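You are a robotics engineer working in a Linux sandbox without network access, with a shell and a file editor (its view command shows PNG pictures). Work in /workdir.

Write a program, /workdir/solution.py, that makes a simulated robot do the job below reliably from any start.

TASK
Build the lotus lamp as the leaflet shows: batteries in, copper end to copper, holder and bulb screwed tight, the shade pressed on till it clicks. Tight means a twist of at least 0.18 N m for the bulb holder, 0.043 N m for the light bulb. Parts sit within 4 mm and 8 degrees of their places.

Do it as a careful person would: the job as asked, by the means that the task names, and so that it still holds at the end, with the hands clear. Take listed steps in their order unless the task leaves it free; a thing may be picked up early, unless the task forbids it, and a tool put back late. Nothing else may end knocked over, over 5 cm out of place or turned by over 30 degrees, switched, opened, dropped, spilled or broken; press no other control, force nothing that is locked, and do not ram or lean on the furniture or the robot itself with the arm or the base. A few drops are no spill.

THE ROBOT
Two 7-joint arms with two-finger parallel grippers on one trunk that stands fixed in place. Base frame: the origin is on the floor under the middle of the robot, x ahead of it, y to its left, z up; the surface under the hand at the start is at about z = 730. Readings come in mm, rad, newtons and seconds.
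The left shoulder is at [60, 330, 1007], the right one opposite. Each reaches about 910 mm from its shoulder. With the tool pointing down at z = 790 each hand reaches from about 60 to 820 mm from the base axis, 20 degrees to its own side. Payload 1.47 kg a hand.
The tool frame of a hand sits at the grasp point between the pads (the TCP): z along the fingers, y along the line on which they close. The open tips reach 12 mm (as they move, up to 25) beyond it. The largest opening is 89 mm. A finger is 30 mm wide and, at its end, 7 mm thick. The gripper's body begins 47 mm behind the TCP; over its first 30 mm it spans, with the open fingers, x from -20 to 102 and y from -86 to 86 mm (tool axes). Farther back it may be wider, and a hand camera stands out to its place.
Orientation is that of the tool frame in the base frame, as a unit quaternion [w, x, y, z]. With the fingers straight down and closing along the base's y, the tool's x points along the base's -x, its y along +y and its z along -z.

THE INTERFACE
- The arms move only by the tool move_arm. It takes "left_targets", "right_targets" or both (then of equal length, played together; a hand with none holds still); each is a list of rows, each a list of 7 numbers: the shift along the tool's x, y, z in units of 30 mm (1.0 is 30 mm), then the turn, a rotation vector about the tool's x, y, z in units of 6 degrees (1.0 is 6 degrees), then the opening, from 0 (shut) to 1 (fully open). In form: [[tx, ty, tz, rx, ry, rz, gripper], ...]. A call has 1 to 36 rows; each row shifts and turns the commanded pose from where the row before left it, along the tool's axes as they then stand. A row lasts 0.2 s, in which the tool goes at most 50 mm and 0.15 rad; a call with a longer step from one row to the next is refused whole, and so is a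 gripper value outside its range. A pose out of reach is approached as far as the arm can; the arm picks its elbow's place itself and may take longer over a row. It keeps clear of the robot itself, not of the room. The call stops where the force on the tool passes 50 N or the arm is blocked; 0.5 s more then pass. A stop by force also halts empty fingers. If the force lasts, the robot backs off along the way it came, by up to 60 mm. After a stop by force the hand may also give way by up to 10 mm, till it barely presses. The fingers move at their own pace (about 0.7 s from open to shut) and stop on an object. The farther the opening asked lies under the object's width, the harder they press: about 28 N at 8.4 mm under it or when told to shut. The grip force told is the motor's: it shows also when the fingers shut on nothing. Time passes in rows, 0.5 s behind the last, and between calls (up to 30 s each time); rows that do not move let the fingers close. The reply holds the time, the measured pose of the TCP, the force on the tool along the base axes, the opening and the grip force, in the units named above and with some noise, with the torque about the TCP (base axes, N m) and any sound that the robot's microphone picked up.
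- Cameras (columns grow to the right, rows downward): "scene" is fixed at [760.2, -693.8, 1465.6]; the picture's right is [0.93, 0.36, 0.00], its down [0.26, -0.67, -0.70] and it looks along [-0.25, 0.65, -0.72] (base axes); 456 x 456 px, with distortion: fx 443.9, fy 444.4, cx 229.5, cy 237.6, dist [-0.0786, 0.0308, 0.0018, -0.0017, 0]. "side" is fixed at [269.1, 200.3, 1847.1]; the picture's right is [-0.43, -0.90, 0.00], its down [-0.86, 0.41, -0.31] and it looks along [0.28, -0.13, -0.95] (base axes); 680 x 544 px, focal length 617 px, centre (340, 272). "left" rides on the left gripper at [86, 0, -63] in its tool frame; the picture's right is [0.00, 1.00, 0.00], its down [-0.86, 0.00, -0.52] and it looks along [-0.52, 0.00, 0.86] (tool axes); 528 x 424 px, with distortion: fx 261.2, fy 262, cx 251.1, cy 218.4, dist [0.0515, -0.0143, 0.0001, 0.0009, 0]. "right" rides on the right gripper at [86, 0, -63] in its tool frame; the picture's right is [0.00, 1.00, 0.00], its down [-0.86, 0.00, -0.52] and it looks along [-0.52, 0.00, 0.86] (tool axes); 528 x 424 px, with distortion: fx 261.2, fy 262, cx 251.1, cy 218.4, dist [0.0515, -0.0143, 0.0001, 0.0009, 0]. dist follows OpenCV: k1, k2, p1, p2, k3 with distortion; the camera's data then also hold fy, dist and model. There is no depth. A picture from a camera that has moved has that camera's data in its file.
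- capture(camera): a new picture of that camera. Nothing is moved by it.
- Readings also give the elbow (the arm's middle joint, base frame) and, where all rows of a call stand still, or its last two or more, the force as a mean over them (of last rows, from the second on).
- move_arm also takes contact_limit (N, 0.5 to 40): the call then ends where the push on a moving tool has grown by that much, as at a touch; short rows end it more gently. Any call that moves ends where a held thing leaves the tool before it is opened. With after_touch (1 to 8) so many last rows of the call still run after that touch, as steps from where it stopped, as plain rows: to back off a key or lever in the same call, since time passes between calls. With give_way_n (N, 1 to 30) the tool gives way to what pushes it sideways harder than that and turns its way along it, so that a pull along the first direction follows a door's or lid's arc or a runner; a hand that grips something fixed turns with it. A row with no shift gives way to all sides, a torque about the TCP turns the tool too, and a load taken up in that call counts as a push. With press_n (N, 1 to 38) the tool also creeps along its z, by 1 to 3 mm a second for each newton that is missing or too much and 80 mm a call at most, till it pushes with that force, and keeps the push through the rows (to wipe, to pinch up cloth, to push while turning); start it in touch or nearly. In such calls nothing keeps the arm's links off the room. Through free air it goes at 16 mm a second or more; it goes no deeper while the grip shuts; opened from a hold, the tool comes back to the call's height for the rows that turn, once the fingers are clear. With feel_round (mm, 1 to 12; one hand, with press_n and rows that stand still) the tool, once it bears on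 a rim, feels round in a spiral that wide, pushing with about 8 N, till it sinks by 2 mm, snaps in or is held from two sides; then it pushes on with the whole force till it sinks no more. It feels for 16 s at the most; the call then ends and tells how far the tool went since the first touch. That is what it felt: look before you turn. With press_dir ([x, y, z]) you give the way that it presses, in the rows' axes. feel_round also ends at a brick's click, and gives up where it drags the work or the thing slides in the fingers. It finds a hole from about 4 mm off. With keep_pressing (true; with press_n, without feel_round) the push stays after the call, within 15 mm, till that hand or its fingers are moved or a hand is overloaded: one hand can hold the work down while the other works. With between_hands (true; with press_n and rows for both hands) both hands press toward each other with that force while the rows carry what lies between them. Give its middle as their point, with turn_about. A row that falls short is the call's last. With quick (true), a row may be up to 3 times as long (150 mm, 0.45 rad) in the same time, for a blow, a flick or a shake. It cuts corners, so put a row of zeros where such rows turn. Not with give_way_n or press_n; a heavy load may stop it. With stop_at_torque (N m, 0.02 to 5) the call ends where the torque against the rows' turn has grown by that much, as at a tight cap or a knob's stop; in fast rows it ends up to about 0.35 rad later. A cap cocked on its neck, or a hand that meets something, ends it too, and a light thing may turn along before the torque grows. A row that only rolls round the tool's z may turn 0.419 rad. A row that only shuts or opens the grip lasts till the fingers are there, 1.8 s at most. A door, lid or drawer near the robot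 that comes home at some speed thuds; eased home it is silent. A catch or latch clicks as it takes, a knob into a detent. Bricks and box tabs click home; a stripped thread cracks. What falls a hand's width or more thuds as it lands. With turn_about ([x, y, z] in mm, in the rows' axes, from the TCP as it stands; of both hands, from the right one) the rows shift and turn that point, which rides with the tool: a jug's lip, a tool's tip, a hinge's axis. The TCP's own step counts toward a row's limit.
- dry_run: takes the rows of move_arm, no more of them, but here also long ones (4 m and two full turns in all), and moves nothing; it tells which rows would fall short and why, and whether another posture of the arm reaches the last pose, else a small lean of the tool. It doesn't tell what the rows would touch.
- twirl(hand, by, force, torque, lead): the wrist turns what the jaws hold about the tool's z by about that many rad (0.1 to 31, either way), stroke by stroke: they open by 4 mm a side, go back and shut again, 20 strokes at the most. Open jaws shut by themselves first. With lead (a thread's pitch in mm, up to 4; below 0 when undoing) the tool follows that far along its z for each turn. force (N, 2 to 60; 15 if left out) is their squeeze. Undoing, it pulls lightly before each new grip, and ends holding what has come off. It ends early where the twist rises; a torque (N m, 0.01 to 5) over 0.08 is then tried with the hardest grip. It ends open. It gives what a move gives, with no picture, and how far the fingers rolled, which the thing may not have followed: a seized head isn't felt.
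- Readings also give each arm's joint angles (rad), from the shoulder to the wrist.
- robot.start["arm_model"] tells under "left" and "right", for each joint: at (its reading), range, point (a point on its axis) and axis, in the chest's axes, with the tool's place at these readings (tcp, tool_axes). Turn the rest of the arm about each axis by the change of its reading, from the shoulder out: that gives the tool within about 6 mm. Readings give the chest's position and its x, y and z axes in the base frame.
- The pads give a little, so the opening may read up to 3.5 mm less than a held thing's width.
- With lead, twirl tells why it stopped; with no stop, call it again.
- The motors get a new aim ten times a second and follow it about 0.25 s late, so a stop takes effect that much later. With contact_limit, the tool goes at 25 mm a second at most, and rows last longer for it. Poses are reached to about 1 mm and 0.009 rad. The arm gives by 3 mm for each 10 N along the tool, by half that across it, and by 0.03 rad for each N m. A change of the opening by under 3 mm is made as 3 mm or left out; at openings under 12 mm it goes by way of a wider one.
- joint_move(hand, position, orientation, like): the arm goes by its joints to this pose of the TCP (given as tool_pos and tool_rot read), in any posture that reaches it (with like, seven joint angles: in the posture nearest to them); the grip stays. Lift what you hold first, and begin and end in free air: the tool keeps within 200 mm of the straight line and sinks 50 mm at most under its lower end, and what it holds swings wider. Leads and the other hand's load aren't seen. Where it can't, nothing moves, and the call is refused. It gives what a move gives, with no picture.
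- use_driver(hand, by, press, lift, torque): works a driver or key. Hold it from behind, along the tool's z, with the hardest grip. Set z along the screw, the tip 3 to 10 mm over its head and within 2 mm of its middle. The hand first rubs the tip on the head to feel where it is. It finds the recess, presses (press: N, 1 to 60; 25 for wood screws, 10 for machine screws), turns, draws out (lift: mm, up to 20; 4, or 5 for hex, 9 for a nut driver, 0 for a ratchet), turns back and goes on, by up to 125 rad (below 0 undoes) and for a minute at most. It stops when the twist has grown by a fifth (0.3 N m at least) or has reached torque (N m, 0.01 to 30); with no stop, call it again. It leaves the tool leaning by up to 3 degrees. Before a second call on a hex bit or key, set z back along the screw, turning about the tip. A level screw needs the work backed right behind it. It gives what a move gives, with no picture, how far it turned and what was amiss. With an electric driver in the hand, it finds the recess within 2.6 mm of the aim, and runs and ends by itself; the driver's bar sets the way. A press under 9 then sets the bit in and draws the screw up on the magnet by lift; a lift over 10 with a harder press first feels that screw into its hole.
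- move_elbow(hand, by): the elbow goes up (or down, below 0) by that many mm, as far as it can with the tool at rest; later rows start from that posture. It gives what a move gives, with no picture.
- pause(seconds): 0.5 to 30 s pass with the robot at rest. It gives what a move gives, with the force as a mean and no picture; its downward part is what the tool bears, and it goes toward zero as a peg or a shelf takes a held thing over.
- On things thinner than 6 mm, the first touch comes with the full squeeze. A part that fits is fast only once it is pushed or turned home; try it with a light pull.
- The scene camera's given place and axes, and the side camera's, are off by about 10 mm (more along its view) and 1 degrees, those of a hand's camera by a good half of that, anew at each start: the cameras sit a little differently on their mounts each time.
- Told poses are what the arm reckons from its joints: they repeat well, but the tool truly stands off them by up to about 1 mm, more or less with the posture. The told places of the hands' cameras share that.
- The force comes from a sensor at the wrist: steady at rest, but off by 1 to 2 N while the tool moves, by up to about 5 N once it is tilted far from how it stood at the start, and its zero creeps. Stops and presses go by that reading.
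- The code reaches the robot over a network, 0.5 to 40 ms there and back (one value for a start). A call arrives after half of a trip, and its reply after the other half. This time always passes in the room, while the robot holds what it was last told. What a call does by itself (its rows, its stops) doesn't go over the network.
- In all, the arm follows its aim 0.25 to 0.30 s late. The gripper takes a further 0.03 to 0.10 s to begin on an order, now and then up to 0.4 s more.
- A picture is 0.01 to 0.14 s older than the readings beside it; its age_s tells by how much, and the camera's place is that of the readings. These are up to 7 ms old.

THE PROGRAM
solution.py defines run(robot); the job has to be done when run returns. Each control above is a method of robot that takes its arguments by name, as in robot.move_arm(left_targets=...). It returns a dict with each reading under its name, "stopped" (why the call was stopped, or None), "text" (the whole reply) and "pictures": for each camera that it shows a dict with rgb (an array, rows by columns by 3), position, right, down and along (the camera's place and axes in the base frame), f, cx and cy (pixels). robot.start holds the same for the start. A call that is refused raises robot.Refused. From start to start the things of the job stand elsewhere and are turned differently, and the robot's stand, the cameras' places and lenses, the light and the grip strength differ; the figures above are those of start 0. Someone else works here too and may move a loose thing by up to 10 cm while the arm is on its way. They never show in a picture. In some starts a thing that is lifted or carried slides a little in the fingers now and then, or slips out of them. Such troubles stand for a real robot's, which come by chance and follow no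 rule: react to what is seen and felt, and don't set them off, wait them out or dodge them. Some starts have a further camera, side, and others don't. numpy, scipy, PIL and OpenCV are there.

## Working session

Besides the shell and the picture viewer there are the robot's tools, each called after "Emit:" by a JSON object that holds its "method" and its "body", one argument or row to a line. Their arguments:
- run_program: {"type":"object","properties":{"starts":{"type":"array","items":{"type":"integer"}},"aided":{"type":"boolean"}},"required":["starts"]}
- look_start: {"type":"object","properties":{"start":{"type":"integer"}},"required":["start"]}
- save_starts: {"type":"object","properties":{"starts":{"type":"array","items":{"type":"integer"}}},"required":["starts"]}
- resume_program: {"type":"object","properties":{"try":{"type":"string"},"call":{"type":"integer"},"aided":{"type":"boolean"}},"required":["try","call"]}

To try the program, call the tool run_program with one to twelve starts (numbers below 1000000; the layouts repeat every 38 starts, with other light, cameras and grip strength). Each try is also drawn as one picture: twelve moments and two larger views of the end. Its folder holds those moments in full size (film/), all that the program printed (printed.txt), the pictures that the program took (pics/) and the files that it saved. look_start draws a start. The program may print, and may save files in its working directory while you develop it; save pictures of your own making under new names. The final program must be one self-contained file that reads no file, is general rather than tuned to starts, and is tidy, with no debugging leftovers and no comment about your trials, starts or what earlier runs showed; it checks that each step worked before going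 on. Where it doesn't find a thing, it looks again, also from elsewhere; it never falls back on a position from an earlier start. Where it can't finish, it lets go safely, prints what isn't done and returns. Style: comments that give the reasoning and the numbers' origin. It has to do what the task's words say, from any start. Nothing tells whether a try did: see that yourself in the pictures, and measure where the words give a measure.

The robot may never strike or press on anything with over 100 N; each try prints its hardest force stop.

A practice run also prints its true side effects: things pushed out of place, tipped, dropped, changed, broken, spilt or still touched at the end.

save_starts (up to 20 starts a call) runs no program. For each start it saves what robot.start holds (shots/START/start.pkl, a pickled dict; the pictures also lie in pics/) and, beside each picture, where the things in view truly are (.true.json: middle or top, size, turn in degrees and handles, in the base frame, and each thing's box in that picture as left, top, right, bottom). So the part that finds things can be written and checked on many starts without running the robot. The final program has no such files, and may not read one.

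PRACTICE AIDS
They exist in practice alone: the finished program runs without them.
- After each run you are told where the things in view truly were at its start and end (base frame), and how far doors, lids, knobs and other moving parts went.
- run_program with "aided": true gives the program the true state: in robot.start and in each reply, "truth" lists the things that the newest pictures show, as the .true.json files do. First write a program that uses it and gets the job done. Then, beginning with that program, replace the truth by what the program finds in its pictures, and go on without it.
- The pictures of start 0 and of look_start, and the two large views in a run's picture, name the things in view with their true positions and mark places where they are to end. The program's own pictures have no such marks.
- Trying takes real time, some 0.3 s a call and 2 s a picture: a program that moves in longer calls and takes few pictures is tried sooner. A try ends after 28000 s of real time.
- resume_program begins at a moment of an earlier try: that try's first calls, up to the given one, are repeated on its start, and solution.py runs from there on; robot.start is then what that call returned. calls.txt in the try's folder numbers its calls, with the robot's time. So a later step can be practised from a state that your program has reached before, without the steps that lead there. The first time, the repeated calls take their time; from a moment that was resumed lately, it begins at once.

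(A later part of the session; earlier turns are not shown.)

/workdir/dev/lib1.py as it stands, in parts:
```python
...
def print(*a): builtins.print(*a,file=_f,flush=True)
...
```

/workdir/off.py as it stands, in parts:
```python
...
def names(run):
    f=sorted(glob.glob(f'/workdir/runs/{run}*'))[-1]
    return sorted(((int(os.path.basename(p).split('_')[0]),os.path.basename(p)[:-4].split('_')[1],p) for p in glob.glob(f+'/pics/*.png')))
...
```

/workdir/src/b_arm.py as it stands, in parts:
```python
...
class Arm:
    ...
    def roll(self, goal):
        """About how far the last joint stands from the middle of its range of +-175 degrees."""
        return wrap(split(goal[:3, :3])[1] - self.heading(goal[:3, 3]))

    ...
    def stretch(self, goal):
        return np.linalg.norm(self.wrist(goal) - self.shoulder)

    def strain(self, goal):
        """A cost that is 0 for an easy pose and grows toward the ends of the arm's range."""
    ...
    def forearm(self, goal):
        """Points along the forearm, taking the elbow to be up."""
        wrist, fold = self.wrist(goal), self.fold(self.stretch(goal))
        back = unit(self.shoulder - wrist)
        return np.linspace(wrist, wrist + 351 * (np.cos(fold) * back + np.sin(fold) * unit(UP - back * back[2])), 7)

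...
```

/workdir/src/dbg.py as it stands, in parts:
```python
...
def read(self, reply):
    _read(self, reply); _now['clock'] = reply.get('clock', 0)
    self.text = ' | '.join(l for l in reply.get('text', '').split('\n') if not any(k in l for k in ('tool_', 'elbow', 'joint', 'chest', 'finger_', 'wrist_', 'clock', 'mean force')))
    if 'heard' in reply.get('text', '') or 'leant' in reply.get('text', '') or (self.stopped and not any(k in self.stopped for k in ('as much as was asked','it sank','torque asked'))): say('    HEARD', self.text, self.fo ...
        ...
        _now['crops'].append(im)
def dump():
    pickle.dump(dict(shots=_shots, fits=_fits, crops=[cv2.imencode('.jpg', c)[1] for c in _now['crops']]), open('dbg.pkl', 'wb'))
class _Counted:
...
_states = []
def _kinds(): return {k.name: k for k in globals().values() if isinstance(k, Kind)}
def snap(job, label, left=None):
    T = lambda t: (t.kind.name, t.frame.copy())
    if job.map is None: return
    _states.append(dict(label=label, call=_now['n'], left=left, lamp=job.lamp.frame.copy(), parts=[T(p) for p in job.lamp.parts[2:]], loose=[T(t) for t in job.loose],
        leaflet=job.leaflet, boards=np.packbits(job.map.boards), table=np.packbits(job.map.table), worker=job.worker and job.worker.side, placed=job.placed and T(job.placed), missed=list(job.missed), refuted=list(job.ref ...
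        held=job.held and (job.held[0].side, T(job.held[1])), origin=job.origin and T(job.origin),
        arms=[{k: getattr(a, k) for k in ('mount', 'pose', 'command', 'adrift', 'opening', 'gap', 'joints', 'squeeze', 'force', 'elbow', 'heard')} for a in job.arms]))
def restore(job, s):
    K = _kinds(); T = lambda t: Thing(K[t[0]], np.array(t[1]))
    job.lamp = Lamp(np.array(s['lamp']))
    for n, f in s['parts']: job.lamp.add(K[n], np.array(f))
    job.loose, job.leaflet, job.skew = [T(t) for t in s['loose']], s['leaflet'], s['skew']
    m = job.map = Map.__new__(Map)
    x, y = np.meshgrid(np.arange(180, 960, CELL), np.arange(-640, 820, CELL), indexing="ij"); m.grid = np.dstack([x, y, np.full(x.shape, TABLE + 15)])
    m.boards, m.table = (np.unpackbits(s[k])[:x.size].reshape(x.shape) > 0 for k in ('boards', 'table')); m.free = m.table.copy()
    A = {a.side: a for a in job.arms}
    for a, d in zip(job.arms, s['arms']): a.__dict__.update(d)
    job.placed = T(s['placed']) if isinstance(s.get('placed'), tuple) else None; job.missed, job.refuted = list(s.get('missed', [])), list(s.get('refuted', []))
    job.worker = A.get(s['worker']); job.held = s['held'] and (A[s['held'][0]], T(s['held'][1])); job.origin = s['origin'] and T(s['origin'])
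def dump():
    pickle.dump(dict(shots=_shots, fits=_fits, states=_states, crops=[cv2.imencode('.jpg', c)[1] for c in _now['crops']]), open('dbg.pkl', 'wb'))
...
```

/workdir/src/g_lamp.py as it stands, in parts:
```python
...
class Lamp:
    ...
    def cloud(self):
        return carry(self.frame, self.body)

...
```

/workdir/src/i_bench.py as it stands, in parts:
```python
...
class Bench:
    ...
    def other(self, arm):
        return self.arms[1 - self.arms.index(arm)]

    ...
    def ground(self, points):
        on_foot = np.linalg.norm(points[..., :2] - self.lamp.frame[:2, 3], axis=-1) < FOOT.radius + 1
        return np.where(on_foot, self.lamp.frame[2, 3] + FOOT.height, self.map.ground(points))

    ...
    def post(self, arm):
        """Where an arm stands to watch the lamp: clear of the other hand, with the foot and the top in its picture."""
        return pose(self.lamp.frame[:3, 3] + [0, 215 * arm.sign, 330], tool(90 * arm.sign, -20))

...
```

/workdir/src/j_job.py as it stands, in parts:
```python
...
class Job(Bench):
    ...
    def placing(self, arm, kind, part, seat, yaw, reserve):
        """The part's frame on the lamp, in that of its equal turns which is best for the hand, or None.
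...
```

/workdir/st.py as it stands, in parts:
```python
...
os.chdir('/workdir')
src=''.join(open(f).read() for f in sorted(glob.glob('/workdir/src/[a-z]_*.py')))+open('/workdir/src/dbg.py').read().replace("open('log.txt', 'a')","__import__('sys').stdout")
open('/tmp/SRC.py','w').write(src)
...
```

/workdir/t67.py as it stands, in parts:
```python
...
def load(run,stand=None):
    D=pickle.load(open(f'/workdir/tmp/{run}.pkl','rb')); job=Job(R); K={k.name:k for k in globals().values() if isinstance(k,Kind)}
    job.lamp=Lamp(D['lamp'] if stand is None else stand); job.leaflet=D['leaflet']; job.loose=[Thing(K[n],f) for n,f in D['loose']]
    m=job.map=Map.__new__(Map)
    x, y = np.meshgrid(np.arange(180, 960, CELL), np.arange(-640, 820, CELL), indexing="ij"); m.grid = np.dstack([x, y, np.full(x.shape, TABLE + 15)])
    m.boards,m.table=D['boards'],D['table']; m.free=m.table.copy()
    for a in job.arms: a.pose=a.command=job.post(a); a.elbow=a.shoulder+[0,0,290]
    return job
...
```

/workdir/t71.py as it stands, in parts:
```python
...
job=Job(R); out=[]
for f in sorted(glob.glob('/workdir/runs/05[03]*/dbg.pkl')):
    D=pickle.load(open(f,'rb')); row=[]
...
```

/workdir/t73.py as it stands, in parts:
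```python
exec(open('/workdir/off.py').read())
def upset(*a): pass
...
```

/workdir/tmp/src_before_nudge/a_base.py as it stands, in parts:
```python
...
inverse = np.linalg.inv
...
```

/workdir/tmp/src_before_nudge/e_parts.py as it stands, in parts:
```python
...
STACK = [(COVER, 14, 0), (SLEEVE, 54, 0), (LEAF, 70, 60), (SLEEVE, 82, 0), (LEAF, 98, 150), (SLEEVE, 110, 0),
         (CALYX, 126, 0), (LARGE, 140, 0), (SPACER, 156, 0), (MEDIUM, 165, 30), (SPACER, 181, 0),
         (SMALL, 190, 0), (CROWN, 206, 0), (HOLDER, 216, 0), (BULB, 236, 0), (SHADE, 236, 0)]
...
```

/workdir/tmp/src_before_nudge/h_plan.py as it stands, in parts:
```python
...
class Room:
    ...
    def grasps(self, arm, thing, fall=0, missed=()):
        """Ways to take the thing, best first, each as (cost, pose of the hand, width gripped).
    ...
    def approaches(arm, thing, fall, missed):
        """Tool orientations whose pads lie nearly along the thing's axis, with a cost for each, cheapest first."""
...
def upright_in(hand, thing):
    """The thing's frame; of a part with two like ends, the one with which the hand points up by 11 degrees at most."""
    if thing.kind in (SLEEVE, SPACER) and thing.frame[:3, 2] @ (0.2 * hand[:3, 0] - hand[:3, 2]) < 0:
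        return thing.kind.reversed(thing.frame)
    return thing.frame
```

```bash
cd /workdir && grep -E "^==|lamp 0|stand" runs/066_start272/log.txt | cut -c1-110 | head -48; awk '/^== the shade/{n++} n==0' runs/066_start283/log.txt | grep -E "shade" | head; grep -h "^end" runs/066*/log.txt
```

```text
== the first battery at 0 s, call 0, real 0
    lamp 0.78 [636.4   95.87 730.  ] 1.1 [ 0.02 -0.  ]
  stand [636.4   95.87 730.  ] 1 -> [486. 114. 730.] 63
    lamp 0.85 [636.26  95.36 730.  ] 1.3 [-0.14 -0.52]
    lamp 0.85 [636.27  95.15 730.  ] 1.0 [ 0.01 -0.21]
    lamp 0.84 [485.74 114.37 730.  ] 58.7 [-0.26  0.37]
    lamp 0.89 [485.73 112.65 730.  ] 58.8 [-0.01 -1.73]
    lamp 0.89 [485.45 112.96 730.  ] 58.7 [-0.28  0.31]
    lamp 0.86 [485.41 114.2  730.  ] 58.5 [-0.04  1.24]
== the second battery at 178 s, call 99, real 252
    lamp 0.85 [485.78 114.33 730.  ] 58.6 [0.37 0.13]
    lamp 0.86 [485.27 113.7  730.  ] 58.3 [-0.51 -0.63]
    lamp 0.83 [484.58 113.53 730.01] 58.7 [-0.69 -0.17]
    lamp 0.82 [484.78 113.04 730.01] 58.3 [ 0.2  -0.49]
== the foot cover at 14 mm at 240 s, call 142, real 349
    lamp 0.82 [484.38 116.12 730.01] 58.7 [-0.4   3.08]
== the foot cover at 14 mm at 268 s, call 160, real 388
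    lamp 0.84 [485.32 114.54 730.01] 58.5 [ 0.94 -1.58]
  stand [485.32 114.54 730.01] 59 -> [485.32 114.54 730.  ] 59
    lamp 0.81 [484.39 115.93 730.01] 58.7 [-0.93  1.39]
    lamp 0.83 [484.38 115.97 730.01] 58.2 [-0.    0.04]
    lamp 0.8 [484.49 115.82 730.01] 58.7 [ 0.1 -0.1]
== the stem sleeve at 54 mm at 406 s, call 240, real 586
    lamp 0.76 [484.4  115.75 730.01] 58.7 [ 0.01 -0.18]
    lamp 0.74 [484.6  115.78 730.01] 58.7 [ 0.21 -0.14]
== the leaf pair at 70 mm at 462 s, call 271, real 671
    lamp 0.75 [484.4  115.9  730.01] 58.7 [ 0.01 -0.03]
    lamp 0.68 [484.41 115.99 730.01] 58.7 [0.02 0.07]
== the stem sleeve at 82 mm at 517 s, call 303, real 764
    lamp 0.79 [484.39 115.78 730.01] 58.9 [ 0.   -0.14]
    lamp 0.74 [484.49 116.07 730.01] 58.6 [0.1  0.14]
== the leaf pair at 98 mm at 576 s, call 335, real 871
    lamp 0.78 [485.81 114.86 730.01] 58.7 [ 1.42 -1.07]
    lamp 0.82 [485.94 114.64 730.01] 58.9 [ 0.13 -0.22]
    lamp 0.8 [485.47 115.03 730.01] 58.5 [-0.34  0.17]
    lamp 0.77 [485.75 114.92 730.01] 58.6 [-0.06  0.06]
== the stem sleeve at 110 mm at 648 s, call 389, real 990
    lamp 0.76 [484.1  116.39 730.  ] 58.8 [-1.7   1.53]
    lamp 0.78 [484.09 116.53 730.  ] 59.1 [-0.01  0.14]
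    lamp 0.76 [483.99 116.44 730.  ] 59.0 [-0.11  0.05]
== the calyx at 126 mm at 703 s, call 430, real 1072
    lamp 0.81 [485.81 114.84 730.  ] 58.7 [ 1.7  -1.55]
    lamp 0.82 [485.65 115.02 730.  ] 58.6 [-0.16  0.19]
    lamp 0.8 [484.45 116.91 730.  ] 60.7 [-1.35  2.07]
== checking the leaves' turn at 779 s, call 472, real 1192
    lamp 0.82 [485.7  114.88 730.  ] 60.5 [-0.11  0.04]
== the large petal tier at 140 mm at 779 s, call 474, real 1193
    lamp 0.82 [485.76 114.77 730.  ] 58.8 [-0.04 -0.06]
   shade [ 325.1  -338.36  754.3 ] [0.96 0.15 0.24] (0.62, 0.86)
   shade [ 316.63 -339.5   752.56] [-0.98 -0.16 -0.14] (0.65, 0.85)
end 1512 s, call 820, real 3351
end 1596 s, call 917, real 3214
end 1296 s, call 731, real 2699
end 1709 s, call 1043, real 2969
end 2275 s, call 1502, real 3474
end 1265 s, call 746, real 2591
end 1336 s, call 794, real 2791
end 1329 s, call 747, real 2748
```

```bash
cd /workdir && awk '/^== the calyx/{n++} n>=1' runs/066_start272/log.txt | grep -E "^==|lamp 0|stand|SEAT|TRIM|UPSET|twirl|HEARD|FELT|SEARCH" | cut -c1-150
```

```text
== the calyx at 126 mm at 703 s, call 430, real 1072
    lamp 0.81 [485.81 114.84 730.  ] 58.7 [ 1.7  -1.55]
    lamp 0.82 [485.65 115.02 730.  ] 58.6 [-0.16  0.19]
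    FELT 151.5 [ -3.6   2.1 -75. ]  [ 6.3 -0.2  6.4]
    lamp 0.8 [484.45 116.91 730.  ] 60.7 [-1.35  2.07]
    SEAT calyx 0.81 [0.42 0.26 0.57] [-0.05  0.27 -2.88]
== checking the leaves' turn at 779 s, call 472, real 1192
    lamp 0.82 [485.7  114.88 730.  ] 60.5 [-0.11  0.04]
    TRIM [ 1.8   3.23 -2.91]
== the large petal tier at 140 mm at 779 s, call 474, real 1193
    lamp 0.82 [485.76 114.77 730.  ] 58.8 [-0.04 -0.06]
    FELT 148.9 [ -1.8   1.  -78.3]  [-0.1  0.5  3.1]
    lamp 0.81 [485.62 114.97 730.  ] 58.9 [-0.19  0.13]
    SEAT large petal tier 0.86 [ 1.17  1.42 -1.17] [-0.02  0.02 -0.08]
== the spacer at 156 mm at 822 s, call 503, real 1276
    lamp 0.82 [485.8  114.78 730.  ] 58.9 [-0.01 -0.06]
    FELT 156.3 [ -0.6   1.  -72.7] nd): it sank and bears again, or is held from two sides [0.  0.  0.5]
    lamp 0.79 [485.85 114.65 730.  ] 58.7 [ 0.05 -0.19]
    SEAT spacer 0.73 [0.58 0.03 0.49] [0.03 0.02 0.  ]
== the medium petal tier at 165 mm at 896 s, call 532, real 1400
    lamp 0.81 [485.79 114.92 730.  ] 59.1 [-0.02  0.08]
    FELT 164.5 [  0.    3.4 -64.1] nd): it sank and bears again, or is held from two sides [-0.2  0.1  0.9]
    lamp 0.79 [485.91 114.84 730.  ] 59.0 [0.1 0. ]
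    SEAT medium petal tier 0.79 [ 1.63  0.75 -0.6 ] [-0.13  0.52  3.22]
    lamp 0.72 [485.76 114.89 730.  ] 59.0 [-0.04  0.05]
    SEAT medium petal tier 0.76 [0.39 1.16 0.3 ] [0.02 0.   1.45]
== the spacer at 181 mm at 957 s, call 571, real 1555
    lamp 0.79 [485.78 114.82 730.  ] 59.2 [-0.02 -0.02]
    FELT 180.5 [ -1.2   2.4 -48.2] nd): it sank and bears again, or is held from two sides [-0.3 -0.2  1.4]
    lamp 0.78 [485.84 114.8  730.  ] 59.0 [ 0.04 -0.03]
    SEAT spacer 0.61 [0.58 0.21 0.02] [-0.01  0.   -0.  ]
== the small petal tier at 190 mm at 1000 s, call 600, real 1655
    lamp 0.78 [485.74 114.87 730.  ] 59.2 [-0.07  0.03]
    lamp 0.77 [485.81 114.74 730.  ] 59.0 [ 0.   -0.09]
    SEAT small petal tier 0.69 [ 0.63  0.78 -0.56] [-0.53  0.82 -2.19]
== the stamen crown at 206 mm at 1050 s, call 631, real 1727
    lamp 0.77 [485.83 114.85 730.  ] 59.1 [0.02 0.02]
    FELT 210.0 [ -0.6   2.3 -18.6] nd): it sank and bears again, or is held from two sides [-0.1 -0.4  1.7]
    lamp 0.75 [486.03 114.55 730.  ] 58.9 [ 0.22 -0.29]
    SEAT stamen crown 0.8 [ 0.58  0.24 -0.39] [0.12 0.02 0.  ]
== checking the petals' turn at 1106 s, call 660, real 1863
    BEFORE UPSET [ 0.31  1.52 -2.68]
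    lamp 0.77 [485.83 114.88 730.  ] 58.7 [0.02 0.04]
    lamp 0.76 [485.51 114.84 730.  ] 58.7 [-0.3   0.01]
    TRIM [  0.26   1.31 -13.62]
    lamp 0.78 [485.57 115.02 730.  ] 58.8 [-0.23  0.18]
    lamp 0.73 [485.58 114.89 730.  ] 58.8 [-0.23  0.06]
    TRIM [ 0.7   0.71 -2.69]
== the bulb holder at 216 mm at 1128 s, call 682, real 1913
    lamp 0.66 [484.06 116.9  730.  ] 58.5 [-1.75  2.06]
    lamp 0.73 [484.11 116.87 730.  ] 58.8 [ 0.05 -0.03]
    lamp 0.74 [484.05 116.85 730.  ] 58.8 [-0.01 -0.05]
    SEAT bulb holder 0.8 [-0.41 -0.2   0.91] [ 0.4   0.55 -0.03]
== tightening the bulb holder at 1205 s, call 719, real 2471
    lamp 0.7 [484.06 116.96 730.  ] 58.8 [0.01 0.06]
    twirl [484.  116.5 980.3] fingers rolled: 16.197 | strokes: 7
    twirl [484.3 115.6 978.7] fingers rolled: 9.163 | strokes: 6 | stopped: the twist at the wrist rose to the torque asked for
    SEAT bulb holder 0.76 [-0.1  -1.08  0.57] [ 0.78  0.08 -0.01]
== the light bulb at 236 mm at 1325 s, call 728, real 2938
    lamp 0.75 [484.82 115.85 730.  ] 63.2 [ 0.76 -1.05]
    lamp 0.73 [484.77 115.97 730.  ] 63.1 [ 0.72 -0.93]
    SEAT light bulb 0.64 [ 0.25 -0.75 -1.9 ] [ 1.41 -0.03  0.09]
== tightening the light bulb at 1363 s, call 756, real 2992
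    lamp 0.71 [484.1  116.77 730.  ] 63.2 [ 0.04 -0.13]
    twirl [ 485.3  115.8 1014.3] fingers rolled: 9.634 | strokes: 5
    twirl [ 484.9  115.8 1013.3] fingers rolled: 2.496 | strokes: 4 | stopped: the twist at the wrist rose to the torque asked for
    SEAT light bulb 0.65 [-0.34 -1.07 -0.47] [ 0.38 -0.25  0.  ]
== the shade at 236 mm at 1436 s, call 765, real 3199
    lamp 0.74 [484.23 116.76 730.  ] 63.2 [ 0.17 -0.14]
    lamp 0.74 [484.02 116.97 730.  ] 63.2 [-0.04  0.07]
    SEAT shade 0.86 [-0.14 -0.45 -0.15] [0.64 0.49 0.  ]
== pressing the shade home at 1480 s, call 795, real 3265
    lamp 0.75 [484.07 116.73 730.  ] 63.2 [ 0.01 -0.17]
    HEARD heard: snap [-1.1 -2.7 25.3] [ 485.8  117.1 1050.5]
    SEAT shade 0.88 [ 0.58 -0.93 -0.52] [ 0.06 -1.78  0.1 ]
```

```bash
cd /workdir && cat > t74.py <<'EOF'
exec(open('/workdir/off.py').read())
src=open('/workdir/src/dbg.py').read(); exec(src[src.index('def _kinds'):src.index('def snap')]); exec(src[src.index('def restore'):src.index('def dump():\n    pickle.dump(dict(shots=_shots, fits=_fits, states')])
run,label,kname=sys.argv[1:4]
D=pickle.load(open(glob.glob(f'/workdir/runs/{run}*')[0]+'/dbg.pkl','rb'))
S=[s for s in D['states'] if label in s['label']]
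s=S[int(sys.argv[4]) if len(sys.argv)>4 else 0]; job=Job(R); restore(job,s); job.missed=[]
kind=_kinds()[kname]; seat,yaw=[(a,b) for k,a,b in STACK if k is kind][0]
print([(t.kind.name,t.centre) for t in job.loose], job.lamp.frame[:3,3])
thing=[t for t in job.loose if t.kind is kind][0]; print(thing.frame[:3,2], 'ground', job.ground(thing.cloud).min(), thing.cloud[:,2].min())
for arm in job.arms[::-1]:
    o=job.other(arm); o.pose=job.post(o); o.elbow=o.forearm(o.pose)[-1]
    room=job.room(arm,thing); A=room.approaches(arm,thing,0,[]); print(arm.side,len(A),[(round(a[0]),a[2]) for a in A[:12]])
    n=0
    for cost,hand,width in itertools.islice(room.grasps(arm,thing),80):
        part=inverse(hand)@upright_in(hand,thing); ok=job.placing(arm,kind,part,seat,yaw,True) is not None; ok2=job.placing(arm,kind,part,seat,yaw,False) is not None
        if n<14 or ok: print(n,round(cost,1),hand[:3,3],hand[:3,2],'roll',round(arm.roll(hand)),'stretch',round(arm.stretch(hand)),'strain',round(arm.strain(hand),1),'axis in tool',part[:3,2],ok,ok2)
        n+=1
        if ok and n>14: break
    print('count',n)
EOF
python t74.py 066_start282 "TROUBLE there is no way" "light bulb" 0; python t74.py 066_start283 "TROUBLE the left hand cannot" "shade" 0
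```

```text
[('shade', array([ 397.75, -527.04,  756.01])), ('light bulb', array([ 373.65, -345.97,  747.04])), ('wooden ring', array([ 399.85, -322.01,  742.41]))] [461.12  41.23 729.99]
[ 0.97 -0.22  0.03] ground 736.0 735.9554436508236
right 338 [(9, 90), (9, 90), (9, 90), (10, 90), (11, 90), (11, 90), (11, 90), (12, 90), (12, 90), (12, 90), (13, 90), (13, 75)]
0 23.1 [ 365.4  -351.79  767.67] [ 0.1   0.33 -0.94] roll -9 stretch 223 strain 4.1 axis in tool [ 1.  0. -0.] False False
1 25.0 [ 368.32 -352.46  767.75] [ 0.1   0.33 -0.94] roll -9 stretch 226 strain 3.6 axis in tool [ 1.  0. -0.] False False
2 40.8 [ 371.12 -353.95  770.1 ] [-0.16  0.37 -0.91] roll -6 stretch 295 strain 0.0 axis in tool [ 0.97  0.   -0.26] False True
3 43.1 [ 371.4  -349.23  768.14] [-0.19  0.21 -0.96] roll -8 stretch 292 strain 0.0 axis in tool [ 0.97  0.   -0.26] False False
4 45.3 [ 374.14 -354.64  770.18] [-0.16  0.37 -0.91] roll -6 stretch 298 strain 0.0 axis in tool [ 0.97  0.   -0.26] False True
5 45.7 [ 367.89 -341.2   765.69] [-0.01 -0.18 -0.98] roll -11 stretch 237 strain 1.9 axis in tool [ 1.  0. -0.] False False
6 46.9 [ 367.22 -344.45  762.59] [ 0.02 -0.01 -1.  ] roll -10 stretch 225 strain 3.7 axis in tool [ 1.  0. -0.] False False
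7 47.5 [ 366.41 -347.63  765.51] [ 0.06  0.16 -0.98] roll -10 stretch 220 strain 4.4 axis in tool [ 1.  0. -0.] False False
8 50.5 [ 371.41 -345.41  764.95] [-0.23  0.05 -0.97] roll -10 stretch 295 strain 0.0 axis in tool [ 0.97  0.   -0.26] False False
9 52.9 [ 368.81 -336.98  767.83] [-0.05 -0.34 -0.94] roll -12 stretch 256 strain 0.0 axis in tool [ 1. -0. -0.] False False
10 54.4 [ 370.81 -341.9   765.58] [-0.01 -0.18 -0.98] roll -11 stretch 240 strain 1.5 axis in tool [ 1.  0. -0.] False False
11 55.1 [ 370.15 -345.13  762.47] [ 0.02 -0.01 -1.  ] roll -10 stretch 228 strain 3.2 axis in tool [ 1.  0. -0.] False False
12 55.9 [ 369.34 -348.31  765.59] [ 0.06  0.16 -0.98] roll -9 stretch 223 strain 4.0 axis in tool [ 1.  0. -0.] False False
13 56.2 [ 373.08 -341.97  768.12] [-0.27 -0.11 -0.96] roll -12 stretch 307 strain 0.0 axis in tool [ 0.97 -0.   -0.26] False False
count 19
left 25 [(10, 90), (11, 90), (12, 90), (15, 105), (16, 105), (17, 90), (17, 90), (17, 75), (17, 105), (18, 75), (20, 75), (21, 120)]
0 45.0 [ 365.91 -348.23  769.49] [ 0.54  0.03 -0.84] roll 50 stretch 632 strain 20.7 axis in tool [0.87 0.   0.5 ] False False
1 45.3 [ 371.59 -349.52  769.54] [ 0.54  0.03 -0.84] roll 50 stretch 635 strain 37.7 axis in tool [0.87 0.   0.5 ] False False
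2 48.5 [ 363.04 -343.48  766.54] [ 0.51 -0.12 -0.85] roll 53 stretch 596 strain 0.0 axis in tool [ 0.87 -0.    0.5 ] False False
3 60.7 [ 368.72 -344.79  766.59] [ 0.51 -0.12 -0.85] roll 52 stretch 599 strain 0.0 axis in tool [ 0.87 -0.    0.5 ] False False
4 63.1 [ 361.8 -343.2  765.5] [ 0.28 -0.07 -0.96] roll 53 stretch 622 strain 6.7 axis in tool [ 0.97 -0.    0.26] False False
5 67.2 [ 364.88 -343.91  765.4 ] [ 0.28 -0.07 -0.96] roll 53 stretch 624 strain 7.2 axis in tool [ 0.97 -0.    0.26] False False
6 71.5 [ 367.6  -340.4   769.64] [ 0.47 -0.27 -0.84] roll 55 stretch 567 strain 0.0 axis in tool [0.87 0.   0.5 ] False False
7 76.4 [ 373.37 -341.78  769.53] [ 0.47 -0.27 -0.84] roll 55 stretch 571 strain 0.0 axis in tool [0.87 0.   0.5 ] False False
count 8
[('shade', array([ 316.58, -339.27,  751.84])), ('wooden ring', array([ 389.15, -224.97,  741.  ]))] [429.93  91.34 729.99]
[-0.97 -0.16 -0.18] ground 730.0 730.4620933695944
right 25 [(35, 120), (39, 120), (42, 105), (43, 120), (45, 105), (47, 90), (47, 105), (47, 90), (47, 120), (49, 90), (50, 105), (51, 120)]
0 51.0 [ 316.64 -347.35  767.  ] [-0.18  0.43 -0.89] roll -160 stretch 253 strain 30.9 axis in tool [ 0.97 -0.    0.26] True True
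1 52.0 [ 311.82 -348.68  767.1 ] [-0.18  0.43 -0.89] roll -160 stretch 249 strain 30.6 axis in tool [ 0.97 -0.    0.26] True True
2 52.8 [ 322.   -347.22  769.43] [-0.42  0.34 -0.84] roll -157 stretch 313 strain 26.8 axis in tool [ 0.87 -0.    0.5 ] False False
3 52.9 [ 318.34 -352.36  769.08] [-0.22  0.56 -0.8 ] roll -157 stretch 284 strain 27.0 axis in tool [ 0.97 -0.    0.26] True True
4 53.9 [ 316.94 -348.6   769.5 ] [-0.42  0.34 -0.84] roll -156 stretch 309 strain 26.4 axis in tool [ 0.87 -0.    0.5 ] False False
5 55.9 [ 320.03 -353.72  771.46] [-0.45  0.46 -0.76] roll -152 stretch 336 strain 20.8 axis in tool [0.87 0.   0.5 ] False False
6 56.1 [ 321.13 -344.05  769.87] [-0.14  0.27 -0.95] roll -163 stretch 233 strain 39.2 axis in tool [ 0.97 -0.    0.26] True True
7 57.0 [ 319.5  -343.35  766.54] [-0.39  0.2  -0.9 ] roll -161 stretch 292 strain 31.9 axis in tool [ 0.87 -0.    0.5 ] False False
8 57.1 [ 327.24 -343.52  772.52] [-0.39  0.2  -0.9 ] roll -161 stretch 300 strain 32.0 axis in tool [ 0.87 -0.    0.5 ] False False
9 57.3 [ 315.37 -343.46  763.95] [-0.14  0.27 -0.95] roll -163 stretch 227 strain 40.4 axis in tool [ 0.97 -0.    0.26] True True
10 58.9 [ 317.04 -348.35  769.07] [ 0.08  0.49 -0.87] roll -164 stretch 201 strain 45.6 axis in tool [ 1.  0. -0.] True True
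11 60.2 [ 321.9  -347.53  769.96] [ 0.08  0.49 -0.87] roll -164 stretch 205 strain 46.1 axis in tool [ 1.  0. -0.] True True
12 60.5 [ 317.   -354.63  771.41] [-0.45  0.46 -0.76] roll -151 stretch 333 strain 20.5 axis in tool [0.87 0.   0.5 ] False True
13 60.9 [ 313.57 -353.86  769.07] [-0.22  0.56 -0.8 ] roll -156 stretch 281 strain 26.5 axis in tool [ 0.97 -0.    0.26] True True
14 69.1 [ 316.87 -343.67  765.67] [ 0.11  0.33 -0.94] roll -166 stretch 172 strain inf axis in tool [ 1. -0. -0.] True True
count 15
left 106 [(12, 90), (14, 90), (17, 90), (17, 105), (19, 75), (19, 90), (19, 105), (19, 75), (21, 105), (22, -40), (22, 90), (23, 75)]
0 12.6 [ 316.18 -336.89  763.14] [ 0.21 -0.18 -0.96] roll -102 stretch 582 strain 1.9 axis in tool [ 1.  0. -0.] True True
1 13.8 [ 314.94 -333.41  766.75] [ 0.22 -0.35 -0.91] roll -103 stretch 544 strain 2.0 axis in tool [ 1. -0. -0.] True True
2 13.9 [ 321.03 -336.07  764.02] [ 0.21 -0.18 -0.96] roll -103 stretch 583 strain 1.9 axis in tool [ 1.  0. -0.] True True
3 15.1 [ 319.88 -332.73  767.27] [ 0.22 -0.35 -0.91] roll -104 stretch 545 strain 2.1 axis in tool [ 1. -0. -0.] True True
4 17.6 [ 319.12 -336.48  763.29] [-0.05 -0.22 -0.97] roll -104 stretch 596 strain 2.1 axis in tool [ 0.97 -0.    0.26] True True
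5 18.0 [ 318.51 -327.81  770.21] [ 0.24 -0.5  -0.83] roll -105 stretch 512 strain 3.8 axis in tool [ 1. -0. -0.] True True
6 18.8 [ 312.05 -337.05  764.9 ] [ 0.45 -0.13 -0.88] roll -101 stretch 577 strain 1.6 axis in tool [ 0.97  0.   -0.26] True True
7 18.8 [ 314.17 -337.04  763.68] [-0.05 -0.22 -0.97] roll -104 stretch 595 strain 2.1 axis in tool [ 0.97 -0.    0.26] True True
8 18.9 [ 316.47 -338.84  763.39] [ 0.18 -0.01 -0.98] roll -102 stretch 624 strain 8.8 axis in tool [ 1.  0. -0.] True True
9 19.2 [ 323.36 -326.98  771.09] [ 0.24 -0.5  -0.83] roll -105 stretch 513 strain 3.8 axis in tool [ 1. -0. -0.] True True
10 19.6 [ 309.36 -333.23  768.53] [ 0.47 -0.29 -0.83] roll -100 stretch 539 strain 1.5 axis in tool [ 0.97 -0.   -0.26] True True
11 20.0 [ 306.55 -337.76  764.92] [ 0.45 -0.13 -0.88] roll -100 stretch 577 strain 1.5 axis in tool [ 0.97  0.   -0.26] True True
12 20.2 [ 321.32 -338.02  764.27] [ 0.18 -0.01 -0.98] roll -102 stretch 624 strain 9.1 axis in tool [ 1.  0. -0.] True True
13 20.6 [ 314.88 -332.69  768.56] [ 0.47 -0.29 -0.83] roll -100 stretch 540 strain 1.6 axis in tool [ 0.97 -0.   -0.26] True True
14 23.8 [ 313.68 -339.33  762.49] [ 0.43  0.03 -0.9 ] roll -101 stretch 618 strain 7.2 axis in tool [ 0.97  0.   -0.26] True True
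count 15
```

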